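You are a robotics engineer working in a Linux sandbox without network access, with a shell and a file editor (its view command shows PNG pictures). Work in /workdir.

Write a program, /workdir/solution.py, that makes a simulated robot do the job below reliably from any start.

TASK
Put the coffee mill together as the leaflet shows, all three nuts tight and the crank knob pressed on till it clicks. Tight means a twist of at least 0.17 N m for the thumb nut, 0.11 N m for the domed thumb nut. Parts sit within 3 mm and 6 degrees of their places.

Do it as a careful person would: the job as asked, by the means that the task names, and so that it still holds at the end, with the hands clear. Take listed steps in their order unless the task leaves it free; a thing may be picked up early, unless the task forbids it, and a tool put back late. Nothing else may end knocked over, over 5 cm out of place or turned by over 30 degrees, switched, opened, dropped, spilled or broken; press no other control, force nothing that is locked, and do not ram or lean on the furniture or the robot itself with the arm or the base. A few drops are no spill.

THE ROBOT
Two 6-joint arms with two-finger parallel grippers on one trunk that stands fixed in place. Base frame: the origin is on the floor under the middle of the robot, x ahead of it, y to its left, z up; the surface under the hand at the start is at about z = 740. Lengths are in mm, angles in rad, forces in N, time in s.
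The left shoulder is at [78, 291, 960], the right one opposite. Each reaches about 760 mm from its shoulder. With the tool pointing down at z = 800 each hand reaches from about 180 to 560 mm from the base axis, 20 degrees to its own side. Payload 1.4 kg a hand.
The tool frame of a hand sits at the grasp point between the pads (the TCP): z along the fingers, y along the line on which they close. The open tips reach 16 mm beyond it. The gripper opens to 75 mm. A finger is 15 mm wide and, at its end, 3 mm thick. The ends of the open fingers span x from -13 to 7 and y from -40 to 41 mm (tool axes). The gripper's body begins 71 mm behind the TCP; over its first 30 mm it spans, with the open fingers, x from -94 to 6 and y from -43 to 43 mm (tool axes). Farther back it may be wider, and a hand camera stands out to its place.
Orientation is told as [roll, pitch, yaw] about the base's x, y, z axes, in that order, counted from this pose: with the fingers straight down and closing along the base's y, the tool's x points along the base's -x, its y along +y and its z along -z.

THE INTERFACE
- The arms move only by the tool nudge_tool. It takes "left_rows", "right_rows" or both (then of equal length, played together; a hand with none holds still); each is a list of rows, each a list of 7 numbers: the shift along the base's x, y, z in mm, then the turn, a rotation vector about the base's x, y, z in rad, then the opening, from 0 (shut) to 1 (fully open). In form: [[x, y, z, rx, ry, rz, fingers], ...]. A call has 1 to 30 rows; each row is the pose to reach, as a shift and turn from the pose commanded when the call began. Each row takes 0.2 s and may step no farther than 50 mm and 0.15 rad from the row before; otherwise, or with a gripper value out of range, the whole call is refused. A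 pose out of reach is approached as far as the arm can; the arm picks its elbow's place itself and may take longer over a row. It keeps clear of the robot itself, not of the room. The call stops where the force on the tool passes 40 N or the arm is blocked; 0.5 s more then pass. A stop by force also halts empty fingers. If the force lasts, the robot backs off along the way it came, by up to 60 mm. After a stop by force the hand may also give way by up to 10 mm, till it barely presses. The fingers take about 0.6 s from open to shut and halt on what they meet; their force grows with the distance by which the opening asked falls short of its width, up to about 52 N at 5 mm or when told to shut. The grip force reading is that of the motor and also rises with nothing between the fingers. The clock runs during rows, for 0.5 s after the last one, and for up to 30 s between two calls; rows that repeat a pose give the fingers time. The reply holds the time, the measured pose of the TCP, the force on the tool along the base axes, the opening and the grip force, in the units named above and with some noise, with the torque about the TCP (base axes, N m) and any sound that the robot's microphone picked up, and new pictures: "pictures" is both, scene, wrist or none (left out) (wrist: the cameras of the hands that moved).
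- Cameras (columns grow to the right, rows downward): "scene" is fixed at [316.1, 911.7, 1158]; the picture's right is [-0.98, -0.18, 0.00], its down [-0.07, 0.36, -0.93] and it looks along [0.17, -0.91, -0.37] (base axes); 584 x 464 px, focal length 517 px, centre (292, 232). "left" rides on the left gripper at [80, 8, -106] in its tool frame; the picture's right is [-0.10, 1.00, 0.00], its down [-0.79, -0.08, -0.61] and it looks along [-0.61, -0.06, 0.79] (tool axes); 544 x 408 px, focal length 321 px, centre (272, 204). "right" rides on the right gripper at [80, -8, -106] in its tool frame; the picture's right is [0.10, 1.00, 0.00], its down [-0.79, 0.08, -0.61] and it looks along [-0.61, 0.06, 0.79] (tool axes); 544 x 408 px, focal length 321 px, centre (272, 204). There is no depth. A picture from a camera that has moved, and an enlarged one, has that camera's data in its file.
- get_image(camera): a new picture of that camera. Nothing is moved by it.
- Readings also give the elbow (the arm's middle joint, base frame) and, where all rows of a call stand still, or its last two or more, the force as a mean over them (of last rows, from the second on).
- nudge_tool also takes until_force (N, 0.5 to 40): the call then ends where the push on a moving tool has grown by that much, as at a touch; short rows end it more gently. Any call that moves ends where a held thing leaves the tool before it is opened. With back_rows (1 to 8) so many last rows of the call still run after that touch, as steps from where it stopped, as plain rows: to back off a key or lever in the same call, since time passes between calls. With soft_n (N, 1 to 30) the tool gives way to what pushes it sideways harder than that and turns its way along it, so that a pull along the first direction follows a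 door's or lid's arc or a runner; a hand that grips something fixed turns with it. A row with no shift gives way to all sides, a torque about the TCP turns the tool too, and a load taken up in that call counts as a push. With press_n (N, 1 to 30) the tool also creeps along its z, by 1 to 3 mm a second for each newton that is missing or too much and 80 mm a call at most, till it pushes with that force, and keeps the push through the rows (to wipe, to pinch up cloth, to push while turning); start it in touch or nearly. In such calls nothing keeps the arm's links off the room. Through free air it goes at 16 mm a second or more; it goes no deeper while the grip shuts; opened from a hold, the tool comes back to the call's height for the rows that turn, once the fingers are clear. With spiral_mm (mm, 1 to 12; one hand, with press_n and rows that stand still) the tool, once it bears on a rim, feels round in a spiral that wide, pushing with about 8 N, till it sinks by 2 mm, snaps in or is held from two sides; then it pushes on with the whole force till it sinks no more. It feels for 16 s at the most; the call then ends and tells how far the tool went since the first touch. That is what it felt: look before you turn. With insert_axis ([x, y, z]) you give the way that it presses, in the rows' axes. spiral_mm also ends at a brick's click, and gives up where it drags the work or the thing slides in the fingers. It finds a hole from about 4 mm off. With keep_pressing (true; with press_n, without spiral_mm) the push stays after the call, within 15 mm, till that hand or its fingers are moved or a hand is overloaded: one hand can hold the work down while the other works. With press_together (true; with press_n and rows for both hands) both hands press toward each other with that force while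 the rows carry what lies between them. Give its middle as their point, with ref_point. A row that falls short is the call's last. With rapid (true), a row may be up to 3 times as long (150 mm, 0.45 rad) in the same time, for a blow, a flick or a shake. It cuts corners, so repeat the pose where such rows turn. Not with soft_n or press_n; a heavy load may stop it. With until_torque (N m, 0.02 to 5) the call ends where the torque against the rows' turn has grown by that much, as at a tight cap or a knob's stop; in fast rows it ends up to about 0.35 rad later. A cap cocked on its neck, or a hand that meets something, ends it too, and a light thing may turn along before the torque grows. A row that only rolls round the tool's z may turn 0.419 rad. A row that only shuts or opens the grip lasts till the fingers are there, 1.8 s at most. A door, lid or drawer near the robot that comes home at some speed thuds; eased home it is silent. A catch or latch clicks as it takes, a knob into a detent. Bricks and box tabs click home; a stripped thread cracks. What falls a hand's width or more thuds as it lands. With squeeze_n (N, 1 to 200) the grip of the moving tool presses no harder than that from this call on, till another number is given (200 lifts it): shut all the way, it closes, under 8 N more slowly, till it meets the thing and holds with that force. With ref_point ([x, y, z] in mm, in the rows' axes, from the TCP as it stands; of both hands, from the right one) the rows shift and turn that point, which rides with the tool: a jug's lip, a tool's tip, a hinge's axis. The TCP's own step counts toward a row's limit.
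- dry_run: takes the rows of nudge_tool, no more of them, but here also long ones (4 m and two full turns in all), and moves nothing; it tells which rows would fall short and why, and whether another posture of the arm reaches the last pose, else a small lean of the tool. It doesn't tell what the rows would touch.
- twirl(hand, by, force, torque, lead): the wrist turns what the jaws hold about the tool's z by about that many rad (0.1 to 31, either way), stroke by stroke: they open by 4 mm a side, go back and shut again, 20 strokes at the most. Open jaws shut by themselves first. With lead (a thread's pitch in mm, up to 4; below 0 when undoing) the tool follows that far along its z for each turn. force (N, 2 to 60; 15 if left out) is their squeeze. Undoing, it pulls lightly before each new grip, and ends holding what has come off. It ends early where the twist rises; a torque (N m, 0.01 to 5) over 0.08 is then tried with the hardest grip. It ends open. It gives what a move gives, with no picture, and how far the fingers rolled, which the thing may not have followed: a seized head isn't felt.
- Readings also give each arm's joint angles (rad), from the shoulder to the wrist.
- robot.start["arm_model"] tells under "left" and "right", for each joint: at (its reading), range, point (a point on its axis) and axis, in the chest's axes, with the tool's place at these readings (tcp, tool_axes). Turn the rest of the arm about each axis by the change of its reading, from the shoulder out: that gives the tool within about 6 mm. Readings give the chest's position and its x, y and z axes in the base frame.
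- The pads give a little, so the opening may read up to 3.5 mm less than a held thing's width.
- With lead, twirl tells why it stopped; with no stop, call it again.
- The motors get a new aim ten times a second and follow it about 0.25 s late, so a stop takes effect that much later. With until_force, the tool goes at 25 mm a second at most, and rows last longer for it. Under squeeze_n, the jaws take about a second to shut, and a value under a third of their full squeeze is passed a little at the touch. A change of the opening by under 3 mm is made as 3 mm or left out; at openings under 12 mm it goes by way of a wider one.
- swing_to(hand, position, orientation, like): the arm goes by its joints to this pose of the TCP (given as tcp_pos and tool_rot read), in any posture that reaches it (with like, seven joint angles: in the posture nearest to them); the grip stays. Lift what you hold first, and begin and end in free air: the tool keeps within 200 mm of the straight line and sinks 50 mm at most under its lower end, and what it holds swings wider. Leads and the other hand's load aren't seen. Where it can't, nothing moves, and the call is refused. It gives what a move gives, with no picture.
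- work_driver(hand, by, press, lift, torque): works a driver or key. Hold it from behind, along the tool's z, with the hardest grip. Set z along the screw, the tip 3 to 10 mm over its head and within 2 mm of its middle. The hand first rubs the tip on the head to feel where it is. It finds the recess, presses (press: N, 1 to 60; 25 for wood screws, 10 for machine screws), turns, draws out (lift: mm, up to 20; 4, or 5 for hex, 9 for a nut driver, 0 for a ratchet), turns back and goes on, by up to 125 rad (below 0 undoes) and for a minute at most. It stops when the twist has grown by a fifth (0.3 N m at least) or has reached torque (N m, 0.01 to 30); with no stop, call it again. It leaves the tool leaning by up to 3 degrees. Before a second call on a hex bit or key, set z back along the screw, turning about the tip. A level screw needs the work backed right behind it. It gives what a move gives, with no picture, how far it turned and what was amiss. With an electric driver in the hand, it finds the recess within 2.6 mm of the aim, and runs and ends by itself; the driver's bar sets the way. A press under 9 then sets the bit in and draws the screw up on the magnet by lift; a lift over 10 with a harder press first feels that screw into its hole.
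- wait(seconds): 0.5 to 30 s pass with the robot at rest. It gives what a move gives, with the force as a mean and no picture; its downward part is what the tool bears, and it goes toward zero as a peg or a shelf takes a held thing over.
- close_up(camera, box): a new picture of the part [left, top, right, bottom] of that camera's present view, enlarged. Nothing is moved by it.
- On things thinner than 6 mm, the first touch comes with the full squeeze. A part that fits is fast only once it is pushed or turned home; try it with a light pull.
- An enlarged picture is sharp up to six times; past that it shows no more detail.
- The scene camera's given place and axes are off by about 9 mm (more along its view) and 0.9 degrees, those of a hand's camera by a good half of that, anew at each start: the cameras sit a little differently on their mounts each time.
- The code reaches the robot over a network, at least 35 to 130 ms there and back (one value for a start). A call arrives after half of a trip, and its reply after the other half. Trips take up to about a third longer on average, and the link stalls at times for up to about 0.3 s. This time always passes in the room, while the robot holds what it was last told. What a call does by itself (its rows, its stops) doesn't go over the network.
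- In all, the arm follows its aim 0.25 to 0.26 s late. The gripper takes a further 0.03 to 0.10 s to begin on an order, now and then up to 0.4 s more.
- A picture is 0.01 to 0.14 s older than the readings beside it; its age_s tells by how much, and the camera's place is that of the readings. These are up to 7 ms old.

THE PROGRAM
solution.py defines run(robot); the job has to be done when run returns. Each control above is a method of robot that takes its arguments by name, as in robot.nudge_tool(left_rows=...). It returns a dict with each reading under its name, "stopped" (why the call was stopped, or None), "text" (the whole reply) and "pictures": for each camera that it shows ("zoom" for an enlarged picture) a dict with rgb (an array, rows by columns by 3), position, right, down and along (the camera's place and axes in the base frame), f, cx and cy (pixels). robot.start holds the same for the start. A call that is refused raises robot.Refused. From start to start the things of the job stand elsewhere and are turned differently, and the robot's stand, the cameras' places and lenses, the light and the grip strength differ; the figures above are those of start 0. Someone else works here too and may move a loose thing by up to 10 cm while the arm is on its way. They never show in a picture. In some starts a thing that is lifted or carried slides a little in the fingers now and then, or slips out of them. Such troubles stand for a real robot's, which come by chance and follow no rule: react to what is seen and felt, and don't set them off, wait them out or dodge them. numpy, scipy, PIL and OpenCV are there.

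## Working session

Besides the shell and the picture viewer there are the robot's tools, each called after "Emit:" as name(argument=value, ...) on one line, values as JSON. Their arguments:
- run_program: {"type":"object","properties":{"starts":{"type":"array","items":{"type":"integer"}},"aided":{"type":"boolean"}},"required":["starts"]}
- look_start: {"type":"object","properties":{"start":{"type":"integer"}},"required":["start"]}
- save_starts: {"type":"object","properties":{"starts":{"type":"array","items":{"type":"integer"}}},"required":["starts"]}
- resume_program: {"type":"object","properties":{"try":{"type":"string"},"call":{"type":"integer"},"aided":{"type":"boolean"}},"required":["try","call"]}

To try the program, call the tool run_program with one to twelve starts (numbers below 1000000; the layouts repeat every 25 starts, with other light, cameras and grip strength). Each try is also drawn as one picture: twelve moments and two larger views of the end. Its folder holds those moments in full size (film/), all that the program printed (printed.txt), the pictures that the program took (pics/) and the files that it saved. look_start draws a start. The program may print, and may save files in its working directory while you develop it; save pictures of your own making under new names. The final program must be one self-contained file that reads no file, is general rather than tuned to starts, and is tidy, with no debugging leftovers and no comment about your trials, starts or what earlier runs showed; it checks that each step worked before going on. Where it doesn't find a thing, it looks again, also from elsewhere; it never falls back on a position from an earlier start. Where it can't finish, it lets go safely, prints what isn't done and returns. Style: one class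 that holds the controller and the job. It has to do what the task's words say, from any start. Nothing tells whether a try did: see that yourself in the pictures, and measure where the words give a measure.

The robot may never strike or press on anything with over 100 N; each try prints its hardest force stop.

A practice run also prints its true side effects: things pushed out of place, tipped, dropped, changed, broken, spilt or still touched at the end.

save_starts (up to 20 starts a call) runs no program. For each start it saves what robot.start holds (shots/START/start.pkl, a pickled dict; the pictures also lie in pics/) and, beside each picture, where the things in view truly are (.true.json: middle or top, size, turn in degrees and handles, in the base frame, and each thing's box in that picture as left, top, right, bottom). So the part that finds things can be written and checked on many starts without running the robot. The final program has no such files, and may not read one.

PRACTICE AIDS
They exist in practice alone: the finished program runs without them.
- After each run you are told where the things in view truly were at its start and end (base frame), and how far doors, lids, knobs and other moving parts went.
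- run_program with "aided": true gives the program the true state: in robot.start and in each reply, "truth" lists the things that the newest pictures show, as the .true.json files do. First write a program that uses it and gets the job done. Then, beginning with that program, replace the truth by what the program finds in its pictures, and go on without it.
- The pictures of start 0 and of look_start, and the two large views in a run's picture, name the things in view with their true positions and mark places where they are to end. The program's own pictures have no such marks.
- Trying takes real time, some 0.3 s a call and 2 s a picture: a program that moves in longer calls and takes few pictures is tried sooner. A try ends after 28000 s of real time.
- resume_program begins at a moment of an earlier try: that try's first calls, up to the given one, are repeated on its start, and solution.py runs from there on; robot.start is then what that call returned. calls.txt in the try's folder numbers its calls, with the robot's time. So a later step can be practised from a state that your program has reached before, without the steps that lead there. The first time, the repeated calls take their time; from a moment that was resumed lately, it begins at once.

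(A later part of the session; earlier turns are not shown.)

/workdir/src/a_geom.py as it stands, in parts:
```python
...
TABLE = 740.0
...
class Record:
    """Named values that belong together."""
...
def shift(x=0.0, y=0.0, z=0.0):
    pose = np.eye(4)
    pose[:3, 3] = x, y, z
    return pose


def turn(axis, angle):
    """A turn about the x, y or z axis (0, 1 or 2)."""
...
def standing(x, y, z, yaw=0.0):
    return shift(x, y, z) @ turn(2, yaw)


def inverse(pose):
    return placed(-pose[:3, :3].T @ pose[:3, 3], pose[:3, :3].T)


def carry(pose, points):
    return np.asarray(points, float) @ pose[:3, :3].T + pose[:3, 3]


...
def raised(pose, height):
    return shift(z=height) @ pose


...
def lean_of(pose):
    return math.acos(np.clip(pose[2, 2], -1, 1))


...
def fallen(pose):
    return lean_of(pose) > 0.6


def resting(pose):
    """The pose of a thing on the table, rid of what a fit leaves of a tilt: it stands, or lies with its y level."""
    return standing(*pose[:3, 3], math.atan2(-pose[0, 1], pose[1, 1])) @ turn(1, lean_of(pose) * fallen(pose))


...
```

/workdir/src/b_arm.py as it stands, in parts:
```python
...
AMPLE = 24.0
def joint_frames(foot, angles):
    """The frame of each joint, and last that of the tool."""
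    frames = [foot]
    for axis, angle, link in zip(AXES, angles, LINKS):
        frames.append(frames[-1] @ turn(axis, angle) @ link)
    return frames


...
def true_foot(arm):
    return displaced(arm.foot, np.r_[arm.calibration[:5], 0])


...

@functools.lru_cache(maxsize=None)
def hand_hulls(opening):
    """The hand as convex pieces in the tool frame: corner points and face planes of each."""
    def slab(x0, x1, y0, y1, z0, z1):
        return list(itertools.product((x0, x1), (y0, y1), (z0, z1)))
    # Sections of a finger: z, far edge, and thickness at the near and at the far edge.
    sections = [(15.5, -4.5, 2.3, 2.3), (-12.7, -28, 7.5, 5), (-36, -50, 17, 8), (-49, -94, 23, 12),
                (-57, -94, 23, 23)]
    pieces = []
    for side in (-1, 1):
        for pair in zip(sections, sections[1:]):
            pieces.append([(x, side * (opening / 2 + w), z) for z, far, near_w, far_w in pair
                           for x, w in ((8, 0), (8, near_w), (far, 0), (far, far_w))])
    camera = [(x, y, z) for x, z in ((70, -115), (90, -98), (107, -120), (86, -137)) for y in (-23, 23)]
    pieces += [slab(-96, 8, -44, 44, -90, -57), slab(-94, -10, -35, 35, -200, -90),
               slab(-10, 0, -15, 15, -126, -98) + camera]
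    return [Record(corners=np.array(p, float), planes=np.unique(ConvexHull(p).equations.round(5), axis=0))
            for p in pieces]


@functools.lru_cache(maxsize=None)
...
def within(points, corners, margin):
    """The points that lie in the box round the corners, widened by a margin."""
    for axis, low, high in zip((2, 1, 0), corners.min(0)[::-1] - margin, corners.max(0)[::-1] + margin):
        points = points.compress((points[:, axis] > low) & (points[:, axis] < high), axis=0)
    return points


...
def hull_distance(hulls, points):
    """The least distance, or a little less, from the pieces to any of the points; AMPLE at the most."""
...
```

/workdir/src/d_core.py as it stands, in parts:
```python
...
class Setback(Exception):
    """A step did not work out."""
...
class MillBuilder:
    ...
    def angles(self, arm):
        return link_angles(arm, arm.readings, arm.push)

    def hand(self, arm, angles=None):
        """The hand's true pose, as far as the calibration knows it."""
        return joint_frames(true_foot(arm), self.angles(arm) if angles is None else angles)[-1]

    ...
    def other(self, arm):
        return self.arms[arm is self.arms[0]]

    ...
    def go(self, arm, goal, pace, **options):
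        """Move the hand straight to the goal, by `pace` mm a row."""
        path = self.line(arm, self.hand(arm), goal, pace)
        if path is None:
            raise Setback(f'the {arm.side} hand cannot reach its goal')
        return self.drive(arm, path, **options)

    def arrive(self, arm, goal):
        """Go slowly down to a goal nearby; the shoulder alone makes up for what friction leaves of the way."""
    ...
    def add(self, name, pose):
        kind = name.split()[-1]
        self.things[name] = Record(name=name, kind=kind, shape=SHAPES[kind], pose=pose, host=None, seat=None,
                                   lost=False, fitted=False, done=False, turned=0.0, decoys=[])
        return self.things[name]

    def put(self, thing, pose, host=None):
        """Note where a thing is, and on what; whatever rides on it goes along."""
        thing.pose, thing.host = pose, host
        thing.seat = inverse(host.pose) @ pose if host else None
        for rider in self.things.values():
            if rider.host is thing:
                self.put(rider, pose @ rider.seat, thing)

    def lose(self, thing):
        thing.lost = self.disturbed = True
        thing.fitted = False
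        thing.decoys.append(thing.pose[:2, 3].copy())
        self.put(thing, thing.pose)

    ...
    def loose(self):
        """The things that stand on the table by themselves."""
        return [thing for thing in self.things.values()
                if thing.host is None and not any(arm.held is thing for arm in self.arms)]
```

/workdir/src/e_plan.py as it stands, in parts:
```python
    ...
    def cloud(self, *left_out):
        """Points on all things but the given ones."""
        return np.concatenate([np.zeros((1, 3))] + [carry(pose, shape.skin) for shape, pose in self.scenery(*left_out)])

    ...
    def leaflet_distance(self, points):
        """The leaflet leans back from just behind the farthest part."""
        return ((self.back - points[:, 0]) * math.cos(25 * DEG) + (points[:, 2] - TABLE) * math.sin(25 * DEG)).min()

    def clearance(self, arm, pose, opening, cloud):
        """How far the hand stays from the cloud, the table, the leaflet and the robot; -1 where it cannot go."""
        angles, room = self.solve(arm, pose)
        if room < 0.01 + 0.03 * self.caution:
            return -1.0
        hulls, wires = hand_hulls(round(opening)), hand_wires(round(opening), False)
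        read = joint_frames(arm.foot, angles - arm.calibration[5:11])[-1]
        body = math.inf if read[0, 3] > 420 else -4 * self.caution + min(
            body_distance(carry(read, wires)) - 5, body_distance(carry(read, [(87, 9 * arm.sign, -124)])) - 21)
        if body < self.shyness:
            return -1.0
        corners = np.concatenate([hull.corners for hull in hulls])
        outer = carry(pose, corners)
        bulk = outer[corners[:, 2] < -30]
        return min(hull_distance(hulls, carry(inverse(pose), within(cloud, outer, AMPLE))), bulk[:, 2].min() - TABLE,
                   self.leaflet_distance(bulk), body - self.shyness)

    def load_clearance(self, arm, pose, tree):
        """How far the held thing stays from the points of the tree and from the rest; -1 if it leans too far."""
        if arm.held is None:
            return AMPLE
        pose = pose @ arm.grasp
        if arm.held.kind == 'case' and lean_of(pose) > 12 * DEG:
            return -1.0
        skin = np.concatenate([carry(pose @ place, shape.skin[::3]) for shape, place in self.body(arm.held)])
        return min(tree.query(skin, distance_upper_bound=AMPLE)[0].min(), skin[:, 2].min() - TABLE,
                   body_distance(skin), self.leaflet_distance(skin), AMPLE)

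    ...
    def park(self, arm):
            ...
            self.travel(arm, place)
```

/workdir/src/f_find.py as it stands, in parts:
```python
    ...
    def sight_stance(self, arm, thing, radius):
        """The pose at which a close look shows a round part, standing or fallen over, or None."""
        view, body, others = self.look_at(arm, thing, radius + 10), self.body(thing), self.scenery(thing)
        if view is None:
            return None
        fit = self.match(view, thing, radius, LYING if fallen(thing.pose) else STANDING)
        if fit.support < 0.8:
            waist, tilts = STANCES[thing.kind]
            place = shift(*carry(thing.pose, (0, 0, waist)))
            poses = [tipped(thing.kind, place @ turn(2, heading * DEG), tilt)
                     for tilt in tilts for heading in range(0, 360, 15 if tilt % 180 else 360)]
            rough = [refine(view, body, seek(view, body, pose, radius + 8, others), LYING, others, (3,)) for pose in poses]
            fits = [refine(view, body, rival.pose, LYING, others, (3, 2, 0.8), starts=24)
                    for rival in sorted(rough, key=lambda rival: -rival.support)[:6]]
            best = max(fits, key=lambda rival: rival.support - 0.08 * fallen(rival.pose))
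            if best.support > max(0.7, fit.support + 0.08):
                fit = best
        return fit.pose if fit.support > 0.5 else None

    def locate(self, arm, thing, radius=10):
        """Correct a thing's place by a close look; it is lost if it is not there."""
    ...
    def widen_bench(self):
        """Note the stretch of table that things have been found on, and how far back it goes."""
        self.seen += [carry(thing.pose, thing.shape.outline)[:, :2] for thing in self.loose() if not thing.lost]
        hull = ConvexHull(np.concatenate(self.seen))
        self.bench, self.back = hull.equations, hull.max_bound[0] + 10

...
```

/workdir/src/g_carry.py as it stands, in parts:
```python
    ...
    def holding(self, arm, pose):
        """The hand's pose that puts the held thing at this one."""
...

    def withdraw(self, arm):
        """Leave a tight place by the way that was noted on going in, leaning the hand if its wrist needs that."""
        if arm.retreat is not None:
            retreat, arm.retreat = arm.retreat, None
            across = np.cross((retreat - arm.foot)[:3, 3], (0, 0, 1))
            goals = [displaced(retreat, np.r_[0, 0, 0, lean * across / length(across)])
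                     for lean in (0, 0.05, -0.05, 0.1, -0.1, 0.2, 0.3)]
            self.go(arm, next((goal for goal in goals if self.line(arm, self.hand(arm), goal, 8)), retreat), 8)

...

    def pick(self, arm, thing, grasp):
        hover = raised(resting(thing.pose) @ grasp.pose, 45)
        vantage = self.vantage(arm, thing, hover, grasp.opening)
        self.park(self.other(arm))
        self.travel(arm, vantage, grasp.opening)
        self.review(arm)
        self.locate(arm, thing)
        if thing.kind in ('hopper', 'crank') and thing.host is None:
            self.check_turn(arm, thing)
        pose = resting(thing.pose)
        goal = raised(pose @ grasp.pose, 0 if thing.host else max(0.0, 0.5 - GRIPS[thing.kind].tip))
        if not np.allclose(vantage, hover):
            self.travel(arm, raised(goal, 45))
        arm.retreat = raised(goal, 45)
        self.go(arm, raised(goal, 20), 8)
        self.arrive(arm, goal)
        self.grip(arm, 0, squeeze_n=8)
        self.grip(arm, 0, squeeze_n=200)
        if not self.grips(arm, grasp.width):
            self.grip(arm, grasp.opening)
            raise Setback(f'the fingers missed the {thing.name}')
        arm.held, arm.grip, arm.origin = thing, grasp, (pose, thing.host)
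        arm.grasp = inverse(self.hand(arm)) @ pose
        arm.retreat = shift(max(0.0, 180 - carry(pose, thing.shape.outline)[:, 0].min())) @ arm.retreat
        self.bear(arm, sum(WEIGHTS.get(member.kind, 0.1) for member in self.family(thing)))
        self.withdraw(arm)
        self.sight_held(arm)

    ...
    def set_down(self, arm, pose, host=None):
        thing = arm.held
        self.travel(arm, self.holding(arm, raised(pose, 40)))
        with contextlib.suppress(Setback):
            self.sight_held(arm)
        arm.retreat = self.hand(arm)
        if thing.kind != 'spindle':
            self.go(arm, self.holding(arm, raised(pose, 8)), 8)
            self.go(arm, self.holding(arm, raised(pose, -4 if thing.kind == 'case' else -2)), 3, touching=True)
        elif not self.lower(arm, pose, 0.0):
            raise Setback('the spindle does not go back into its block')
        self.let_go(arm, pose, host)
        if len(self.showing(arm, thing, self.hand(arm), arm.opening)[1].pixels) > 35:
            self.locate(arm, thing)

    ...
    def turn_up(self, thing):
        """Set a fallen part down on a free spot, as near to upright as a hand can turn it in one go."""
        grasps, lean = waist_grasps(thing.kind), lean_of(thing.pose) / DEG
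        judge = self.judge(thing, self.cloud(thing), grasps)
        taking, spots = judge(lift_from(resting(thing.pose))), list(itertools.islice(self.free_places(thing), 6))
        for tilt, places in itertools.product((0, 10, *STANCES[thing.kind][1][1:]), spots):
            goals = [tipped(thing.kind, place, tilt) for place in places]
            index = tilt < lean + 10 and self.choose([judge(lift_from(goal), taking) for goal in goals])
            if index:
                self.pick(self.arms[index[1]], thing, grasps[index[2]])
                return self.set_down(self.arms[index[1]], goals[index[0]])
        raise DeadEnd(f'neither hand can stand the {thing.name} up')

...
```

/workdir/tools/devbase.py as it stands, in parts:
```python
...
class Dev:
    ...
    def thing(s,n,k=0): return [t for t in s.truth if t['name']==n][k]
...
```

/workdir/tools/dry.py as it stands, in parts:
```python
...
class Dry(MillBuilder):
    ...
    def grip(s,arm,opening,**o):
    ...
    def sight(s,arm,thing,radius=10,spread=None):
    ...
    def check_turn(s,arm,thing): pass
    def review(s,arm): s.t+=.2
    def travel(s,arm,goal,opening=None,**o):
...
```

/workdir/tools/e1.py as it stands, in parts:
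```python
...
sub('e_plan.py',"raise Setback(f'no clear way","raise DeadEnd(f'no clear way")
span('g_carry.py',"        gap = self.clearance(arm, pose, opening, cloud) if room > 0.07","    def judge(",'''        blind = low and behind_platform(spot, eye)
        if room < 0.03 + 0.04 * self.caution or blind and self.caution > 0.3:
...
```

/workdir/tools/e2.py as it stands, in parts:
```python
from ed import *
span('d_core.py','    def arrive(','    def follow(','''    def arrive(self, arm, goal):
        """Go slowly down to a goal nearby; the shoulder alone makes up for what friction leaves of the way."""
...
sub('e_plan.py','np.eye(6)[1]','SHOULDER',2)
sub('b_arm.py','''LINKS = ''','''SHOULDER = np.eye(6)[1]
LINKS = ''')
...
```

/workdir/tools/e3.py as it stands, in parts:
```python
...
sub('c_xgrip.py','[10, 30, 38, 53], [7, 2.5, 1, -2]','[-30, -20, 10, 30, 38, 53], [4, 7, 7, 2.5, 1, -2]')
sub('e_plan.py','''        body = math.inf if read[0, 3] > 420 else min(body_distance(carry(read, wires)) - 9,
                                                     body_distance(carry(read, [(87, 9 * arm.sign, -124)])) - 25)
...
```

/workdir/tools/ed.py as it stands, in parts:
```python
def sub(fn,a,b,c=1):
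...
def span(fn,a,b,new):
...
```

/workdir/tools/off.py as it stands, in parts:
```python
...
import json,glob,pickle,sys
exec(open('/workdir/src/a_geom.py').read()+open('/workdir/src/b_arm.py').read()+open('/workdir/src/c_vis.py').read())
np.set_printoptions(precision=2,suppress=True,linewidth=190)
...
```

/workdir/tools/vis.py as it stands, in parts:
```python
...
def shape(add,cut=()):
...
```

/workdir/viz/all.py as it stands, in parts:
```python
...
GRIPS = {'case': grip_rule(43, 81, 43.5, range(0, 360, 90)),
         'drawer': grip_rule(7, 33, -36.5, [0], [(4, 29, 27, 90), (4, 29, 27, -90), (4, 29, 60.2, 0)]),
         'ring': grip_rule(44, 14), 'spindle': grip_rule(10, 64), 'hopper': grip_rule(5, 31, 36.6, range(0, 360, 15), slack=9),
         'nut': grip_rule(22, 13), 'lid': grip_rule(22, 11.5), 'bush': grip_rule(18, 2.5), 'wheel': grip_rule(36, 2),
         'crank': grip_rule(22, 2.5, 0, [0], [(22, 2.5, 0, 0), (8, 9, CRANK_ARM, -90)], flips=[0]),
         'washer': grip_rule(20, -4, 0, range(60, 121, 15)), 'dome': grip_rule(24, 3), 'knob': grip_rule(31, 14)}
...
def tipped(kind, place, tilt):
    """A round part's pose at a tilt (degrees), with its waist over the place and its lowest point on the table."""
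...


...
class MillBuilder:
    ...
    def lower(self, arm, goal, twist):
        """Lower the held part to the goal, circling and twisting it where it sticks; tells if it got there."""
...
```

View /workdir/start0/pics/000_scene.png

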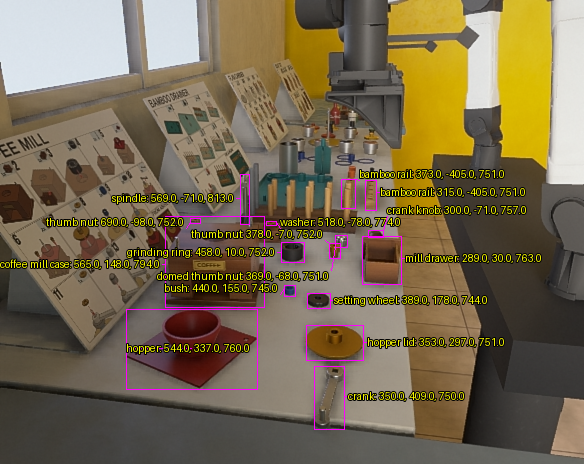

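```bash
cd /workdir && cat > /tmp/p1.py <<'E'
from ed import *
# wrist hull
sub('b_arm.py','''@functools.lru_cache(maxsize=None)
def hand_hulls(opening):
    """The hand as convex pieces in the tool frame: corner points and face planes of each."""
    def slab(x0, x1, y0, y1, z0, z1):
        return list(itertools.product((x0, x1), (y0, y1), (z0, z1)))
''','''def slab(x0, x1, y0, y1, z0, z1):
    return list(itertools.product((x0, x1), (y0, y1), (z0, z1)))


def convex(corners):
    """A convex piece: its corner points and its face planes."""
    return Record(corners=np.array(corners, float), planes=np.unique(ConvexHull(corners).equations.round(5), axis=0))


# The motor that sticks out in front of the wrist, in the frame of its joint.
WRIST_MOTOR = convex(slab(25, 102, -33, 33, -14, 60) + slab(25, 102, -14, 14, -33, 60))


@functools.lru_cache(maxsize=None)
def hand_hulls(opening):
    """The hand as convex pieces in the tool frame."""
''')
sub('b_arm.py','''    return [Record(corners=np.array(p, float), planes=np.unique(ConvexHull(p).equations.round(5), axis=0))
            for p in pieces]
''','''    return [convex(piece) for piece in pieces]
''')
span('e_plan.py','''        corners = np.concatenate([hull.corners for hull in hulls])''','''    def load_clearance''','''        gaps = [body - self.shyness]
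        for frame, pieces in ((pose, hulls), (joint_frames(true_foot(arm), angles[:4])[-1], [WRIST_MOTOR])):
            corners = np.concatenate([piece.corners for piece in pieces])
            outer = carry(frame, corners)
            bulk = outer[corners[:, 2] < -30]
            gaps += [hull_distance(pieces, carry(inverse(frame), within(cloud, outer, AMPLE))),
                     bulk[:, 2].min() - TABLE, self.leaflet_distance(bulk)]
        return min(gaps)

''')
# bench only from things never handled
sub('d_core.py','''lost=False, fitted=False, done=False, turned=0.0, decoys=[])''','''lost=False, handled=False, fitted=False, done=False, turned=0.0, decoys=[])''')
sub('f_find.py','''        self.seen += [carry(thing.pose, thing.shape.outline)[:, :2] for thing in self.loose() if not thing.lost]
''','''        self.seen += [carry(thing.pose, thing.shape.outline)[:, :2] for thing in self.loose()
                      if not thing.lost and not thing.handled]
''')
# block is looked for when something is missed on it
sub('d_core.py','''        thing.lost = self.disturbed = True
''','''        if thing.host and thing.host.kind == 'block':
            thing.host.lost = True
        thing.lost = self.disturbed = True
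''')
span('g_carry.py','''    def pick(self, arm, thing, grasp):''','''        self.grip(arm, 0, squeeze_n=8)''','''    def straddle(self, arm, thing):
        """Bring the open fingers evenly to both sides of a thing that one of them alone would push off its perch."""
        for trial in range(4):
            pose = self.sight(arm, thing, 5)
            aside = 0.0 if pose is None else (inverse(self.hand(arm)) @ pose)[1, 3]
            if abs(aside) < 1.5:
                return
            self.go(arm, self.hand(arm) @ shift(y=aside * (1 + 0.2 * trial)), 2)

    def pick(self, arm, thing, grasp):
        height = max(45, thing.shape.high[2] - GRIPS[thing.kind].tip + 15)
        hover = raised(resting(thing.pose) @ grasp.pose, height)
        vantage = self.vantage(arm, thing, hover, grasp.opening)
        self.park(self.other(arm))
        self.travel(arm, vantage, grasp.opening)
        self.review(arm)
        self.locate(arm, thing)
        if thing.kind in ('hopper', 'crank') and thing.host is None:
            self.check_turn(arm, thing)
        pose = resting(thing.pose)
        goal = raised(pose @ grasp.pose, 0 if thing.host else max(0.0, 0.5 - GRIPS[thing.kind].tip))
        if height > 45 or not np.allclose(vantage, hover):
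            self.travel(arm, raised(goal, height))
        arm.retreat = raised(goal, height)
        self.go(arm, raised(goal, 20), 8)
        self.arrive(arm, goal)
        if thing.kind == 'washer':
            self.straddle(arm, thing)
        thing.handled, arm.retreat = True, raised(goal, 45)
''')
sub('g_carry.py','''            self.go(arm, self.holding(arm, raised(pose, -4 if thing.kind == 'case' else -2)), 3, touching=True)
        elif not self.lower(arm, pose, 0.0):
            raise Setback('the spindle does not go back into its block')
''','''            for depth in (4, 8) if thing.kind == 'case' else (2, 6):
                self.go(arm, self.holding(arm, raised(pose, -depth)), 3, touching=True)
                if self.height_over(arm, pose) < 4:
                    break
            if self.height_over(arm, pose) > 8 + 2 * self.setbacks:
                raise Setback(f'the {thing.name} does not get down to the table')
        elif not self.lower(arm, pose, 0.0):
            raise Setback('the spindle does not go back into its block')
''')
sub('g_carry.py','''    def withdraw(self, arm):''','''    def height_over(self, arm, pose):
        return (self.hand(arm) @ arm.grasp - pose)[2, 3]

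    def withdraw(self, arm):''')
sub('f_find.py','''            place = shift(*carry(thing.pose, (0, 0, waist)))
''','''            place = standing(*carry(thing.pose, (0, 0, waist)), heading_of(thing.pose))
''')
sub('a_geom.py','''def resting(pose):
    """The pose of a thing on the table, rid of what a fit leaves of a tilt: it stands, or lies with its y level."""
    return standing(*pose[:3, 3], math.atan2(-pose[0, 1], pose[1, 1])) @ turn(1, lean_of(pose) * fallen(pose))
''','''def heading_of(pose):
    """The yaw of a thing that may be tipped about its y."""
    return math.atan2(-pose[0, 1], pose[1, 1])


def resting(pose):
    """The pose of a thing on the table, rid of what a fit leaves of a tilt: it stands, or lies with its y level."""
    return standing(*pose[:3, 3], heading_of(pose)) @ turn(1, lean_of(pose) * fallen(pose))
''')
sub('g_carry.py','''        judge = self.judge(thing, self.cloud(thing), grasps)
        taking, spots''','''        if lean > 160:
            self.put(thing, tipped(thing.kind, standing(*thing.pose[:3, 3], self.dice.uniform(-0.7, 0.7)), 180))
        judge = self.judge(thing, self.cloud(thing), grasps)
        taking, spots''')
E
PYTHONPATH=/workdir/tools python /tmp/p1.py && grep -n "def \|class " tools/dry.py | head -40; for f in runs/051_start*/log.txt; do grep -A40 set_down $f | awk '/set_down/{s=$0; sub(/.*set_down /,"",s)} /held \(/{h=1} /let_go/{if(s!=""){l=$0; sub(/.*let_go /,"",l); print s,l; s=""}}'; done | head -5
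```

```text
5:class Dry(MillBuilder):
7:    def log(s,*a):
10:    def call(s,control,**a):
20:    def drive(s,arm,path,opening=None,touching=False,rest=1,**o):
25:    def grip(s,arm,opening,**o):
27:    def shows(s,arm,thing):
30:    def sight(s,arm,thing,radius=10,spread=None):
34:    def sight_among(s,arm,thing,poses,spread):
36:    def sight_stance(s,arm,thing,radius): return s.sight(arm,thing)
37:    def threaded(s,arm,trial): return True
38:    def sight_held(s,arm):
41:    def check_turn(s,arm,thing): pass
42:    def review(s,arm): s.t+=.2
43:    def travel(s,arm,goal,opening=None,**o):
57:    def search(s):
60:    def survey(s): s.t=60
61:    def pick(s,arm,t,g): s.cur=t; s.w=g.width; s.log('pick',arm.side,t.name,hs(t.pose@g.pose)); super().pick(arm,t,g)
62:    def attempt(s,thing,step):
64:        def logged(t):
68:def tr(name,show=None,result=None):
69:    def wrapper(s,*a,**k):
79:def setup(n,cls=Dry):
(418.0,408.0,740.0 y15.0 t0.0,0.0) (413,406,769 y15 p13)
(394.0,312.0,740.0 y15.0 t0.0,0.0) (392,312,760 y-0 p12)
(346.0,36.0,740.0 y90.0 t0.0,0.0) (343,37,758 y-0 p12)
(356.0,182.0,740.0 y-126.0 t0.0,0.0) (331,148,841 y-36 p13)
(262.0,48.1,740.0 y165.0 t0.0,0.0) (275,84,789 y165 p13)
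```

```bash
cd /workdir && echo "traced('height_over',None,lambda r:round(r,1)); traced('straddle',lambda s,*a:'')" >> src/dev.py && cd tools && (python rdry.py 0 1 2 3 4 5 6 7 8 9 10 11 > /tmp/r1.txt 2>&1 &) ; (python rdry.py 12 13 14 15 16 17 18 19 20 21 22 23 > /tmp/r2.txt 2>&1 &) ; sleep 5; cat ../src/c_vis.py
```

```text
# ---------------------------------------------------------------- pictures

MARCH = np.r_[0.6, 1.2, 2, np.arange(3, 230, 2.5)]
FINGER_WIRE = np.array([(7.7, 2, 15.3), (7.7, 7.4, -12.7), (7.9, 22.4, -49.2), (8, 0, 15),
                        (-5.5, 0, 13.3), (-45.6, 1.8, -33.4)])


def make_view(picture, camera, tool, opening):
    """A hand camera's picture, with the poses of the camera and of the hand that hides part of it."""
    rgb = np.asarray(picture['rgb'])
    image = cv2.GaussianBlur(np.sqrt(rgb.astype(np.float32) * 255 + 400), (0, 0), 0.7)
    return Record(rgb=rgb, image=image, f=picture['f'], centre=np.array([picture['cx'], picture['cy']]),
                  size=np.array(rgb.shape[1::-1]), camera=camera, tool=tool, opening=opening,
                  hulls=hand_hulls(round(opening))[:-1], field=None, tints=None)


def project(view, points):
    local = carry(inverse(view.camera), points)
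    return local[..., :2] / np.maximum(local[..., 2:], 1) * view.f + view.centre


def sight_lines(view, pixels):
    flat = (np.asarray(pixels, float) - view.centre) / view.f
    return np.concatenate([flat, np.ones(flat.shape[:-1] + (1,))], -1) @ view.camera[:3, :3].T


def on_level(view, pixels, z):
    lines = sight_lines(view, pixels)
    return view.camera[:3, 3] + lines * ((z - view.camera[2, 3]) / np.minimum(lines[..., 2:], -1e-3))


def sample(image, pixels):
    pixels = (pixels - 0.5).astype(np.float32)
    return cv2.remap(image, pixels[..., 0], pixels[..., 1], cv2.INTER_LINEAR, borderMode=cv2.BORDER_REPLICATE)


def behind_shape(shape, pose, points, eye):
    back = inverse(pose)
    points = carry(back, points)
    lines = carry(back, eye) - points
    ranges = np.linalg.norm(lines, axis=1)
    lines /= ranges[:, None]
    along = ((shape.middle - points) * lines).sum(1)
    miss = np.linalg.norm(points + lines * along[:, None] - shape.middle, axis=1)
    hidden = (miss < shape.reach) & (along > -shape.reach)
    if hidden.any():
        steps = np.maximum(along[hidden] - shape.reach, 0)[:, None] + MARCH[MARCH < 2 * shape.reach]
        steps = np.minimum(steps, ranges[hidden, None])
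        hidden[hidden] = filled(shape, points[hidden, None] + lines[hidden, None] * steps[..., None]).any(1)
    return hidden


def in_sight(view, points, blockers):
    """Which points show in the picture, past the robot and the (shape, pose) pairs."""
    pixels = project(view, points)
    eye, back = view.camera[:3, 3], inverse(view.tool)
    seen = ((pixels > 3) & (pixels < view.size - 3)).all(1) & ~behind_platform(points, eye)
    seen[seen] = ~behind_hulls(view.hulls, carry(back, points[seen]), carry(back, eye), 0.7)
    for shape, pose in blockers:
        seen[seen] = ~behind_shape(shape, pose, points[seen], eye)
    return seen


def edge_normals(view, points, directions):
    """Where edge points lie in the picture, the edges' normals there, and the pixels per mm along them."""
    pixels = project(view, points)
    along = (project(view, points + 0.05 * directions) - pixels) / 0.05
    stretch = np.linalg.norm(along, axis=1) + 1e-9
    return pixels, np.c_[-along[:, 1], along[:, 0]] / stretch[:, None], stretch


def alone(shape):
    return [(shape, np.eye(4))]


def outline(view, body, pose, others=(), spacing=4.0):
    """The edge points that should show of a body, a list of (shape, pose within the body) pairs."""
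    eye = view.camera[:3, 3]
    parts = [(shape, pose @ place) for shape, place in body]
    scale = view.f / min(length(carry(place, shape.middle) - eye) for shape, place in parts)
    points, directions = [], []
    for shape, place in parts:
        local = shape_edges(shape, carry(inverse(place), eye), spacing / scale)
        points.append(carry(place, local[0]))
        directions.append(local[1] @ place[:3, :3].T)
    points = np.concatenate(points)
    pixels, normals, stretch = edge_normals(view, points, np.concatenate(directions))
    seen = stretch > 0.2 * scale
    seen[seen] = in_sight(view, points[seen], [*parts, *others])
    return Record(points=points[seen], pixels=pixels[seen], normals=normals[seen], scale=scale)


def edges_across(view, pixels, normals, width):
    """The three strongest edges within `width` pixels along each normal: offsets and strengths."""
    steps = np.arange(-width - 2, width + 3)
    line = pixels[:, None] + normals[:, None] * steps[:, None]
    aside = np.c_[normals[:, 1], -normals[:, 0]][:, None]
    profile = sum(sample(view.image, line + k * aside) for k in (-1.5, 0, 1.5)) / 3
    slope = np.linalg.norm(profile[:, 2:] - profile[:, :-2], axis=2) / 2
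    before, here, after = slope[:, :-2], slope[:, 1:-1], slope[:, 2:]
    strength = np.where((here > before) & (here >= after), here, 0)
    offset = steps[2:-2] + 0.5 * (before - after) / np.minimum(before - 2 * here + after, -1e-6) * (strength > 0)
    best = np.argsort(-strength, 1)[:, :3]
    return np.take_along_axis(offset, best, 1), np.take_along_axis(strength, best, 1)


def pixel_effects(view, points, pixels, normals, origin):
    """How far each edge point moves along its normal for a twist about the origin."""
    depth = carry(inverse(view.camera), points)[:, 2:]
    slant = -((pixels - view.centre) / view.f * normals).sum(1)
    push = np.c_[normals, slant] * view.f / depth @ view.camera[:3, :3].T
    return np.c_[push, np.cross(points - origin, push)]


def match_edges(effects, offsets, strengths, stiffness, pull, width, blur, starts=1):
    """The twist that best lays the edge points on edges, against a spring that holds the prior.

    Edges that run side by side are easily mistaken for each other; more starts guard against that.
    """
    leeway = np.linalg.inv(effects.T @ effects / len(effects) / (0.16 * width) ** 2 + stiffness)
    twists = np.random.default_rng(0).normal(size=(starts, 6)) @ np.linalg.cholesky(leeway).T
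    twists[0] = 0
    quality, rows = np.clip((strengths - 1) / 8, 0, 1) ** 0.7, np.arange(len(effects))
    spreads = (np.geomspace(max(width * 0.6, blur), max(width * 0.25, blur), 7) if starts == 1
               else np.geomspace(max(width * 0.3, blur), 1.3 * blur, 10))
    for spread in spreads:
        fitness = quality / (1 + ((offsets - (twists @ effects.T)[..., None]) / spread) ** 2) ** 2
        best = fitness.argmax(2)
        weights = np.take_along_axis(fitness, best[..., None], 2)[..., 0] / (2 * blur) ** 2
        information = (effects.T * weights[:, None]) @ effects
        forces = (weights * offsets[rows, best]) @ effects + pull
        twists = np.linalg.solve(information + stiffness, forces[..., None])[..., 0]
    index = (weights.sum(1) * (2 * blur) ** 2 - (twists * (twists @ stiffness - 2 * pull)).sum(1)).argmax()
    hits = (np.abs(offsets - (effects @ twists[index])[:, None]) < 1.6 * blur) & (strengths > 2)
    return twists[index], information[index], hits.any(1)


def refine(view, body, pose, spread, others=(), widths=(3, 1.5, 0.8), prior=None, starts=1):
    """Fit a body's pose to the picture, searching the given widths (mm) in turn.

    spread is the doubt, in the prior pose's own axes, of its three shifts and three turns.
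    """
    prior = pose if prior is None else prior
    axes = both_axes(prior[:3, :3])
    stiffness = axes @ np.diag(np.array(spread, float) ** -2) @ axes.T
    for width in widths:
        edge = outline(view, body, pose, others)
        if len(edge.points) < 10:
            return Record(pose=pose, support=0.0, count=0, information=np.zeros((6, 6)))
        pixels, blur = max(2, round(width * edge.scale)), max(0.75, 0.22 * edge.scale)
        twist, information, hits = match_edges(
            pixel_effects(view, edge.points, edge.pixels, edge.normals, pose[:3, 3]),
            *edges_across(view, edge.pixels, edge.normals, pixels), stiffness, stiffness @ twist_between(pose, prior),
            pixels, blur, starts if width > 1 else 1)
        pose = displaced(pose, twist)
    return Record(pose=pose, support=hits.mean(), count=len(hits), information=information)


def edge_field(image, blur):
    """Edge direction at each pixel as a double angle, of length near one at any clear edge."""
    dx, dy = cv2.Sobel(image, cv2.CV_32F, 1, 0) / 8, cv2.Sobel(image, cv2.CV_32F, 0, 1) / 8
    cos, sin = (dx * dx - dy * dy).sum(2), (2 * dx * dy).sum(2)
    return cv2.GaussianBlur(np.dstack([cos, sin]) / (np.hypot(cos, sin) + 12)[..., None], (0, 0), blur)


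def doubled(normals):
    return np.c_[normals[:, 0] ** 2 - normals[:, 1] ** 2, 2 * normals[:, 0] * normals[:, 1]]


def seek(view, body, pose, radius, others=()):
    """Slide a body across the line of sight, by up to `radius` mm, to where it best meets edges."""
    edge = outline(view, body, pose, others)
    if len(edge.points) < 10:
        return pose
    if view.field is None:
        view.field = edge_field(view.image, max(1.2, 0.4 * edge.scale))
    reach = int(radius * edge.scale) + 1
    field = np.pad(view.field, ((reach, reach), (reach, reach), (0, 0)))
    score = np.zeros((2 * reach + 1, 2 * reach + 1), np.float32)
    for (u, v), direction in zip(edge.pixels.astype(int), doubled(edge.normals).astype(np.float32)):
        score += field[v:v + 2 * reach + 1, u:u + 2 * reach + 1] @ direction
    step = np.array(cv2.minMaxLoc(score)[3]) - reach
    depth = carry(inverse(view.camera), edge.points)[:, 2].mean()
    return shift(*view.camera[:3, :2] @ step * depth / view.f) @ pose


def finger_edges(opening, camera_y):
    """Points on the fingers' edges that the hand's own camera sees, with their directions."""
    found = []
    for side in (-1, 1):
        wire = FINGER_WIRE * (1, side, 1) + (0, side * opening / 2, 0)
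        runs = [(0, 1), (1, 2)] + [(3, 4), (4, 5)] * int(side * camera_y < opening / 2 - 6)
        found += [segment(0.93 * wire[a] + 0.07 * wire[b], 0.13 * wire[a] + 0.87 * wire[b], 1.5) for a, b in runs]
    return np.concatenate([f[0] for f in found]), np.concatenate([f[1] for f in found])


def fit_mount(views, mount):
    """Where the camera sits on the hand, from pictures of its fingers at several openings."""
    views = [copy.copy(view) for view in views]
    wires = [finger_edges(view.opening, mount[1, 3]) for view in views]
    grid = np.stack(np.meshgrid(*[np.arange(-14, 14.1, 1.0)] * 3), -1).reshape(-1, 3)
    score = -(grid ** 2).sum(1) / 100
    for view, (points, directions) in zip(views, wires):
        view.camera = mount
        normals = edge_normals(view, points[::2], directions[::2])[1]
        seen = sample(edge_field(view.image, 1.2), project(view, points[::2] - grid[:, None]))
        score += (seen * doubled(normals)).sum((1, 2))
    twist = np.r_[grid[score.argmax()], 0, 0, 0]
    stiffness = np.diag(CALIBRATION_SPREAD[11:] ** -2)
    for width in (4, 3, 2, 2):
        parts = []
        for view, (points, directions) in zip(views, wires):
            view.camera = displaced(mount, twist)
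            pixels, normals, _ = edge_normals(view, points, directions)
            parts.append((-pixel_effects(view, points, pixels, normals, view.camera[:3, 3]),
                          *edges_across(view, pixels, normals, width)))
        step, information, hits = match_edges(*map(np.concatenate, zip(*parts)), stiffness, -stiffness @ twist,
                                              width, 0.75)
        twist = twist + step
    return Record(twist=twist, information=information, support=hits.mean())


def loosened(information, spread):
    """The information that is left of a fit when errors of this size come on top."""
    return np.linalg.solve(np.eye(6) + information @ np.diag(np.square(spread)), information)
```

```bash
cd /workdir && cat src/c_wfind.py
```

```text
# ---------------------------------------------------------------- searching the table

CELL = 2.0
WHOLE_TABLE = np.array([(130.0, -420.0), (790.0, 560.0)])
# Colours against the table's, as logarithms of red / green, blue / green and green: mean and spread.
RED = ((1.05, -0.17, -1.5), (0.3, 0.25, 0.8))
BRASS = ((0.25, -1.1, -0.6), (0.17, 0.4, 0.7))
BLUE = ((-0.42, 0.58, -1.2), (0.25, 0.22, 0.7))
BLACK = ((0.0, 0.03, -1.4), (0.07, 0.14, 0.45))
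STEEL = ((0.0, 0.0, -0.3), (0.07, 0.14, 0.7))
WOOD = ((0.36, -0.35, -1.2), (0.16, 0.35, 0.7))
DARK_WOOD = ((0.19, -0.08, -1.1), (0.08, 0.16, 0.4))
# For each kind of thing: its colour, into how many like sectors it divides as seen from above
# (0 if it is round), and the score from which it counts as found.
LOOKS = {'lid': (BRASS, 0, 1.2), 'hopper': (RED, 4, 1.1), 'case': (WOOD, 4, 0.8), 'rack': (WOOD, 2, 0.7),
         'drawer': (WOOD, 1, 1.1), 'block': (WOOD, 1, 0.9), 'ring': (BLACK, 0, 1.2), 'wheel': (BLACK, 0, 1.2),
         'knob': (DARK_WOOD, 0, 1.1), 'nut': (BRASS, 0, 1.0), 'bush': (BLUE, 0, 1.2), 'crank': (STEEL, 1, 1.0),
         'dome': (STEEL, 0, 1.1), 'washer': (BRASS, 0, 1.2)}
# How far a close look may correct a thing's pose, where that differs from the rule: shifts and turns.
DOUBTS = {'case': (6, 6, 3, 0.02, 0.02, 0.03), 'spindle': (4, 4, 2, 0.008, 0.008, 0.05),
          'crank': (4, 4, 2, 0.015, 0.03, 0.08)}
STANDING, LYING = (6, 6, 1.5, 0.01, 0.01, 0.05), (3, 3, 3, 0.12, 0.06, 0.001)
HIDDEN_CASE = 4, 4, 1.5, 0.002, 0.002, 0.0005
ON_THE_BLOCK = {'spindle': shift(z=8), 'washer': shift(0, -52, 33)}
# Places to look from: bearing and distance from the arm's foot, the hand's yaw and pitch, its opening.
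VIEWPOINTS = {'left': [(30, 320, -90, 0, 40), (30, 260, -60, 30, 20), (0, 410, -95, 0, 0), (-15, 320, 90, 0, 0),
                       (-30, 320, -30, 0, 0), (-60, 260, 60, 30, 0)],
              'right': [(0, 320, 60, 15, 40), (30, 320, -90, 0, 20), (60, 320, -60, 30, 0), (45, 320, 80, 0, 0),
                        (25, 410, 70, 10, 0), (10, 320, 30, 20, 0)]}


def uncovered(view, blockers):
    """A mask of the pixels that neither the robot nor the (shape, pose) pairs cover."""
    ground = on_level(view, np.dstack(np.meshgrid(*[np.arange(2, size - 2) for size in view.size])), TABLE)
    mask = np.pad(~behind_platform(ground, view.camera[:3, 3]), 2).astype(np.uint8)
    pieces = [carry(view.tool, hull.corners) for hull in view.hulls[:-1]]
    for piece in pieces + [carry(pose, piece) for shape, pose in blockers for piece in shape.pieces]:
        piece = piece[carry(inverse(view.camera), piece)[:, 2] > 10]
        if len(piece):
            cv2.fillConvexPoly(mask, cv2.convexHull(project(view, piece).astype(np.int32)), 0)
    return cv2.erode(mask, np.ones((5, 5), np.uint8)).astype(np.float32)


def level_grid(area, z, cell):
    return np.dstack(np.broadcast_arrays(*np.meshgrid(*[np.arange(*span, cell) for span in area.T]), z))


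def tints(view):
    """The picture's colours against the table's, which is the commonest light grey on its level."""
    logs = np.log(view.rgb.astype(np.float32) + 4)
    pixels = project(view, level_grid(WHOLE_TABLE, TABLE, 8))
    seen = sample(logs, pixels)[sample(uncovered(view, ()), pixels) > 0.5]
    grey = seen[np.ptp(seen, axis=1) < 0.3]
    if len(grey) > 20:
        logs -= np.median(grey[grey[:, 1] > np.percentile(grey[:, 1], 95) - 0.35], axis=0)
    return np.dstack([logs[..., 0] - logs[..., 1], logs[..., 2] - logs[..., 1], logs[..., 1]])


def colour_match(view, colour):
    """How well each pixel fits a colour; steel is as grey as the table, and is told by its glints."""
    if view.tints is None:
        view.tints = tints(view)
    match = 1 / (1 + (((view.tints - np.float32(colour[0])) / np.float32(colour[1])) ** 2 @ np.float32([0.25] * 3)) ** 2)
    if colour is STEEL:
        light = cv2.GaussianBlur(view.tints[..., 2], (0, 0), 0.8)
        contrast = cv2.morphologyEx(light, cv2.MORPH_GRADIENT, np.ones((5, 5), np.uint8))
        match *= np.clip(contrast / 0.25 - 0.4, 0, 1)
    return match


@functools.lru_cache(maxsize=None)
def top_pattern(kind):
    """What a thing shows from above, height by height: level edges, its bulk and the moat round it."""
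    def some(points, count):
        return points[np.random.default_rng(0).permutation(len(points))[:count]]
    shape = SHAPES[kind]
    points, directions = shape_edges(shape, None, max(2.0, shape.reach / 9))
    keep = (np.abs(directions[:, 2]) < 0.01) & (points[:, 2] > 2)
    keep &= ~behind_shape(shape, np.eye(4), points, shape.middle + (0, 0, 1e5))
    points, directions, levels = points[keep], directions[keep], []
    while len(points) > 0.15 * keep.sum():
        z = max(np.unique(points[:, 2]), key=lambda z: (np.abs(points[:, 2] - z) < 1).sum())
        here = np.abs(points[:, 2] - z) < 1
        grid = level_grid(np.array([shape.low[:2] - 16, shape.high[:2] + 16]), z - 1.5, 1.5).reshape(-1, 3)
        bulk = np.any([inside(solid, grid, -1) for solid in shape.solids], axis=0)
        gap = cKDTree(shape.skin[:, :2]).query(grid[:, :2])[0]
        levels.append(Record(z=z, edge=points[here], normals=directions[here][:, [1, 0, 2]] * (-1, 1, 0),
                             bulk=some(grid[bulk], 24), moat=some(grid[(gap > 10) & (gap < 16)], 24)))
        points, directions = points[~here], directions[~here]
    return levels


def plan_layer(views, masks, matches, area, z):
    """The views' mean on a level grid, in three planes: two for edge directions, one for the colour."""
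    grid = level_grid(area, z, CELL).astype(np.float32)
    total, weights = 0, 0.35
    for view, mask, match in zip(views, masks, matches):
        local = cv2.transform(grid, inverse(view.camera)[:3])
        depth = np.maximum(local[..., 2], 1)
        pixels = np.dstack([local[..., i] / depth * float(view.f) + float(view.centre[i]) for i in (0, 1)])
        weight = sample(mask, pixels) * np.minimum(1, (350 / depth) ** 2)
        field = edge_field(sample(view.image, pixels), 0.6)
        total = total + weight * np.array([field[..., 0], field[..., 1], sample(match, pixels)])
        weights = weights + weight
    return total / weights


def pattern_scores(levels, layers, pose, reach):
    """How well the pattern, turned about the pose's origin, fits at each cell that is `reach` from the rim."""
    rows, columns = np.array(layers[0].shape[1:]) - 2 * reach
    scores = np.zeros((rows, columns), np.float32)
    edge_count = sum(len(level.edge) for level in levels)
    for level, layer in zip(levels, layers):
        directions = doubled(level.normals @ pose[:3, :3].T) / edge_count
        share = len(level.edge) / edge_count / 24
        for plane, points, weights in ((0, level.edge, directions[:, 0]), (1, level.edge, directions[:, 1]),
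                                       (2, level.bulk, 0.6 * share), (2, level.moat, -0.5 * share)):
            cells = np.round(carry(pose, points)[:, :2] / CELL).astype(int) + reach
            for (i, j), weight in zip(cells, np.broadcast_to(weights, len(cells))):
                cv2.scaleAdd(layer[plane, j:j + rows, i:i + columns], weight, scores, scores)
    return scores


def vote(views, kind, blockers=(), area=WHOLE_TABLE, z=TABLE, count=3):
    """The likeliest places of a thing that stands upright with its middle in the area: (score, pose) pairs."""
    shape, levels, (colour, sectors, _) = SHAPES[kind], top_pattern(kind), LOOKS[kind]
    radius = np.linalg.norm((shape.skin - shape.middle)[:, :2], axis=1).max()
    reach = int((radius + 18) / CELL)
    masks, matches = [uncovered(view, blockers) for view in views], [colour_match(view, colour) for view in views]
    wider = area + np.array([[-reach], [reach]]) * CELL
    layers = [plan_layer(views, masks, matches, wider, z + level.z) for level in levels]
    poses = [turn(2, yaw) @ shift(*-shape.middle[:2])
             for yaw in (np.arange(0, 2 * math.pi / sectors, 6 / radius) if sectors else [0.0])]
    scores = np.array([pattern_scores(levels, layers, pose, reach) for pose in poses])
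    best, found = scores.max(0), []
    for _ in range(count):
        _, score, _, (i, j) = cv2.minMaxLoc(best)
        found.append((score, shift(*area[0] + CELL * np.array([i, j]), z) @ poses[scores[:, j, i].argmax()]))
        cv2.circle(best, (i, j), int(radius / CELL) + 3, -1, -1)
    return found


def opening_seen(views, pose, blockers):
    """Above zero if the views show the case's dark opening in its front, below zero if they show plain wood there."""
    points = carry(pose, [(x, -66, z) for x in (-20, 0, 20, -46, 46) for z in (25, 35, 44)])
    middle, marks = np.arange(len(points)) < 9, []
    for view in views:
        eye = carry(inverse(pose), view.camera[:3, 3]) - (0, -66, 30)
        seen = in_sight(view, points, blockers)
        if -eye[1] > 0.3 * length(eye) and min(seen[middle].sum(), seen[~middle].sum()) > 2:
            light = np.log(sample(view.rgb, project(view, points)[None])[0, :, 1] + 4.0)
            marks.append(np.clip(light[seen & ~middle].mean() - light[seen & middle].mean() - 0.35, -0.35, 0.6))
    return sum(marks) / (len(marks) + 0.5)


def holes_seen(views, pose, blockers):
    """Above zero if the views show the hopper's holes at the corners where the pose has them, else below zero."""
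    patch, marks = level_grid(np.array([(-7, -7), (7.1, 7.1)]), 3.5, 1), []
    for view, (x, y) in itertools.product(views, STUDS):
        for sign in (1, -1):
            points = carry(pose, patch + (x, sign * y, 0))
            if in_sight(view, points[2::5, 2::5].reshape(-1, 3), [(SHAPES['hopper'], pose), *blockers]).all():
                colours = sample(view.image, project(view, points))
                contrast = np.linalg.norm(cv2.blur(colours, (2, 2)) - np.median(colours, (0, 1)), axis=2)[3:-3, 3:-3].max()
                marks.append(sign * min(contrast / 22 - 1, 1))
    return sum(marks) / (len(marks) + 0.5)


def peg_seen(view, washer):
    """How much more brass shows before the washer's hole than behind it, where a peg in the hole hides it."""
    toward = (view.camera - washer)[:3, 3] * (1, 1, 0)
    points = washer[:3, 3] + (0, 0, 3) + np.outer([5.5, 7, 8.5, -4.5, -5.5, -6.5], toward / length(toward))
    _, green, blue = np.log(sample(cv2.blur(view.rgb, (5, 5)), project(view, points)[None])[0] + 4.0).T
    return (green - blue)[:3].mean() - (green - blue)[3:].mean()


def look_alikes(kind, pose):
    """The poses that a view from above hardly tells from this one."""
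    middle, sectors = shift(*SHAPES[kind].middle), LOOKS[kind][1]
    return [pose @ middle @ turn(2, yaw) @ inverse(middle)
            for yaw in np.linspace(0, 2 * math.pi, max(sectors, 2) if sectors else 1, endpoint=False)]
```

```bash
cd /workdir && grep -h -B4 "SETBACK" runs/051_start162/log.txt | cut -c1-230 | head -60
```

```text
[200 404s]  grip l {'squeeze_n': 8} 4.2 (456,342,790 y-3 p25)
[201 405s]  grip l {'squeeze_n': 200} 4.2 (456,342,790 y-3 p25)
[203 408s]  weigh hopper 2.6 miss [ 0.7 -3.5  4.8 -3.7  5.4 -1.4] perN [ 0.  -4.8 -3.6 -1.6 -3.7  3.1]
[204 408s]  see l hopper* 0.38/665 d [-4.7  8.3 -2.8  1.6  1.  -0.1] (452.7,312.7,784.6 y86.5 t1.2,-1.1) T@0(464,315,757 y-93 t15)
[205 408s] SETBACK hopper the hopper does not show in the hand as it should < finish_part fit fetch pick sight_held sight_held
--
[561 1057s]   let_go (236,353,757 y91 p5)
[565 1061s]   see l crank 0.92/349 d [-3.1 -1.   2.2  0.1  0.3 -0.1] (234.9,352.3,742.2 y-90.1 t0.3,-0.1) T@0(240,316,740 y-89 t0)
[565 1061s] pick left crank (235,351,760 y-90 p0)
[566 1066s]  !! nudge_tool None ["left hand out of reach, approached as far as the arm can: row 19 (row 19: the arm would meet the robot's body; short by 3.0 mm and 0.087 rad)"]
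[566 1066s] SETBACK crank the left arm fell short < finish_part fit fetch pick travel drive send
[566 1066s] pick left crank (235,351,760 y-90 p0)
[567 1067s]  !! nudge_tool None ["left hand out of reach, approached as far as the arm can: row 1 (row 1: the arm would meet the robot's body; short by 8.0 mm and 0.122 rad)"]
[567 1067s] SETBACK crank the left arm fell short < finish_part fit fetch pick travel drive send
[567 1067s] pick left crank (235,351,760 y-90 p0)
[568 1068s]  !! nudge_tool None ["left hand out of reach, approached as far as the arm can: row 1 (row 1: the arm would meet the robot's body; short by 7.0 mm and 0.122 rad)"]
[568 1068s] SETBACK crank the left arm fell short < finish_part fit fetch pick travel drive send
--
[714 1355s]  stroke Tz 0.07 op 22.8 (356,142,937 y58 p0)
[715 1357s]  stroke Tz 0.17 op 22.8 (356,143,937 y25 p0)
[716 1358s]  stroke Tz 0.36 op 22.8 (357,141,937 y-9 p1)
[717 1360s]  !! nudge_tool stopped in row 1 (right hand): the held thing left the tool; the commanded pose is now the measured one ['stopped in row 1 (right hand): the held thing left the tool; the commanded pose is now the measur
[717 1360s] SETBACK dome stopped in row 1 (right hand): the held thing left the tool; the commanded pose is now the measured one < finish_part tighten run_down grip grip send
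```

```bash
cd /workdir && grep -h -B12 "SETBACK" runs/051_start161/log.txt | cut -c1-200 | head -50; cat /tmp/r1.txt /tmp/r2.txt
```

```text
[24 60s] find hopper 185/184/165  (526.0,244.0,740.0 y73.3 t0.0,0.0) T@0(521,248,740 y73 t0)
[24 60s] find case 169/145/119  (432.0,74.0,740.0 y-90.1 t0.0,0.0) T@0(429,78,740 y-91 t0)
[24 60s] find drawer 172/133  (264.0,75.9,740.0 y-2.7 t0.0,0.0) T@0(263,79,740 y-1 t0)
[24 60s] find rack 105/102  (416.0,-282.0,740.0 y0.0 t0.0,0.0) T@24
[24 60s] find block 151/122  (492.6,-163.5,740.0 y-71.0 t0.0,0.0) T@24
[24 60s] find crank 137/128  (246.2,290.1,740.0 y-76.3 t0.0,0.0) T@0(253,250,740 y-72 t0)
[24 60s] ===== drawer cpu 85
[24 60s] put_drawer_in 
[24 60s]  choose_site -> (356.0,74.0,740.0 y-110.0 t0.0,0.0)
[24 60s]  choose_dock -> (431.2,74.3,740.0 y-91.7 t0.0,0.0)
[24 60s]  pick left drawer (261,40,790 y-2 p13)
[27 99s]   review drawer 0.17/571 (264.1,76.3,740.0 y-1.9 t0.0,0.0) T@0(240,59,740 y-5 t0)
[27 99s] SETBACK drawer something has been moved < finish_drawer put_drawer_in fetch pick review
--
[158 337s]   see r case 0.67/915 d [-1.3  0.8  0.1  0.8  0.6  0.2] (356.5,78.0,741.3 y-110.5 t-0.6,-1.2) T@0(353,80,740 y-110 t0)
[159 337s]   see r spindle 0.79/391 d [ 0.2 -0.1  2.3  0.3 -0.3 -2. ] (356.1,76.6,803.6 y-112.5 t-0.9,-1.5) T@0(353,80,800 y-22 t0)
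[159 337s]  rise -> 2.3
[159 337s] ===== hopper cpu 133
[162 348s] see l case 0.80/1409 d [-2.3  0.9  0.8 -1.1  0.5 -0.1] (354.2,78.9,742.1 y-110.5 t-0.1,-0.1) T@0(353,80,740 y-110 t0)
[162 348s] pick left hopper (534,279,788 y-17 p25)
[165 354s]  see l hopper 0.72/695 d [-0.7  1.3  2.2  0.2 -0.3  0. ] (525.0,244.7,742.2 y72.8 t-0.3,-0.2) T@0(521,248,740 y73 t0)
[168 358s]  arrive 7 [-0.4  0.6  1.4]
[169 359s]  grip l {'squeeze_n': 8} 4.8 (533,280,788 y-17 p25)
[170 360s]  grip l {'squeeze_n': 200} 4.8 (533,280,788 y-17 p25)
[172 363s]  weigh hopper 2.6 miss [ 1.1  0.7 -4.7  9.4  6.1 -0.9] perN [-0.  -5.6 -3.6 -1.3 -3.8  2.9]
[173 363s]  see l hopper* 0.41/593 d [-0.5  6.  -3.5  4.7 -4.  -4.2] (525.6,249.6,785.3 y68.7 t-4.2,-4.4) T@0(521,250,767 y70 t11)
[174 363s] SETBACK hopper the hopper does not show in the hand as it should < finish_part fit fetch pick sight_held sight_held
Traceback (most recent call last):
  File "/workdir/tools/rdry.py", line 31, in <module>
    s=rsetup(seed); s.log('case',ps(s.things['case'].pose)); b=io.StringIO()
  File "/workdir/tools/rdry.py", line 28, in rsetup
    s.seen=[]; s.widen_bench(); return s
               ~~~~~~~~~~~~~^^
  File "/workdir/viz/all.py", line 1500, in widen_bench
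    if not thing.lost and not thing.handled]
                              ^^^^^^^^^^^^^
AttributeError: 'Record' object has no attribute 'handled'
Traceback (most recent call last):
  File "/workdir/tools/rdry.py", line 31, in <module>
    s=rsetup(seed); s.log('case',ps(s.things['case'].pose)); b=io.StringIO()
  File "/workdir/tools/rdry.py", line 28, in rsetup
    s.seen=[]; s.widen_bench(); return s
               ~~~~~~~~~~~~~^^
  File "/workdir/viz/all.py", line 1500, in widen_bench
    if not thing.lost and not thing.handled]
                              ^^^^^^^^^^^^^
AttributeError: 'Record' object has no attribute 'handled'
```

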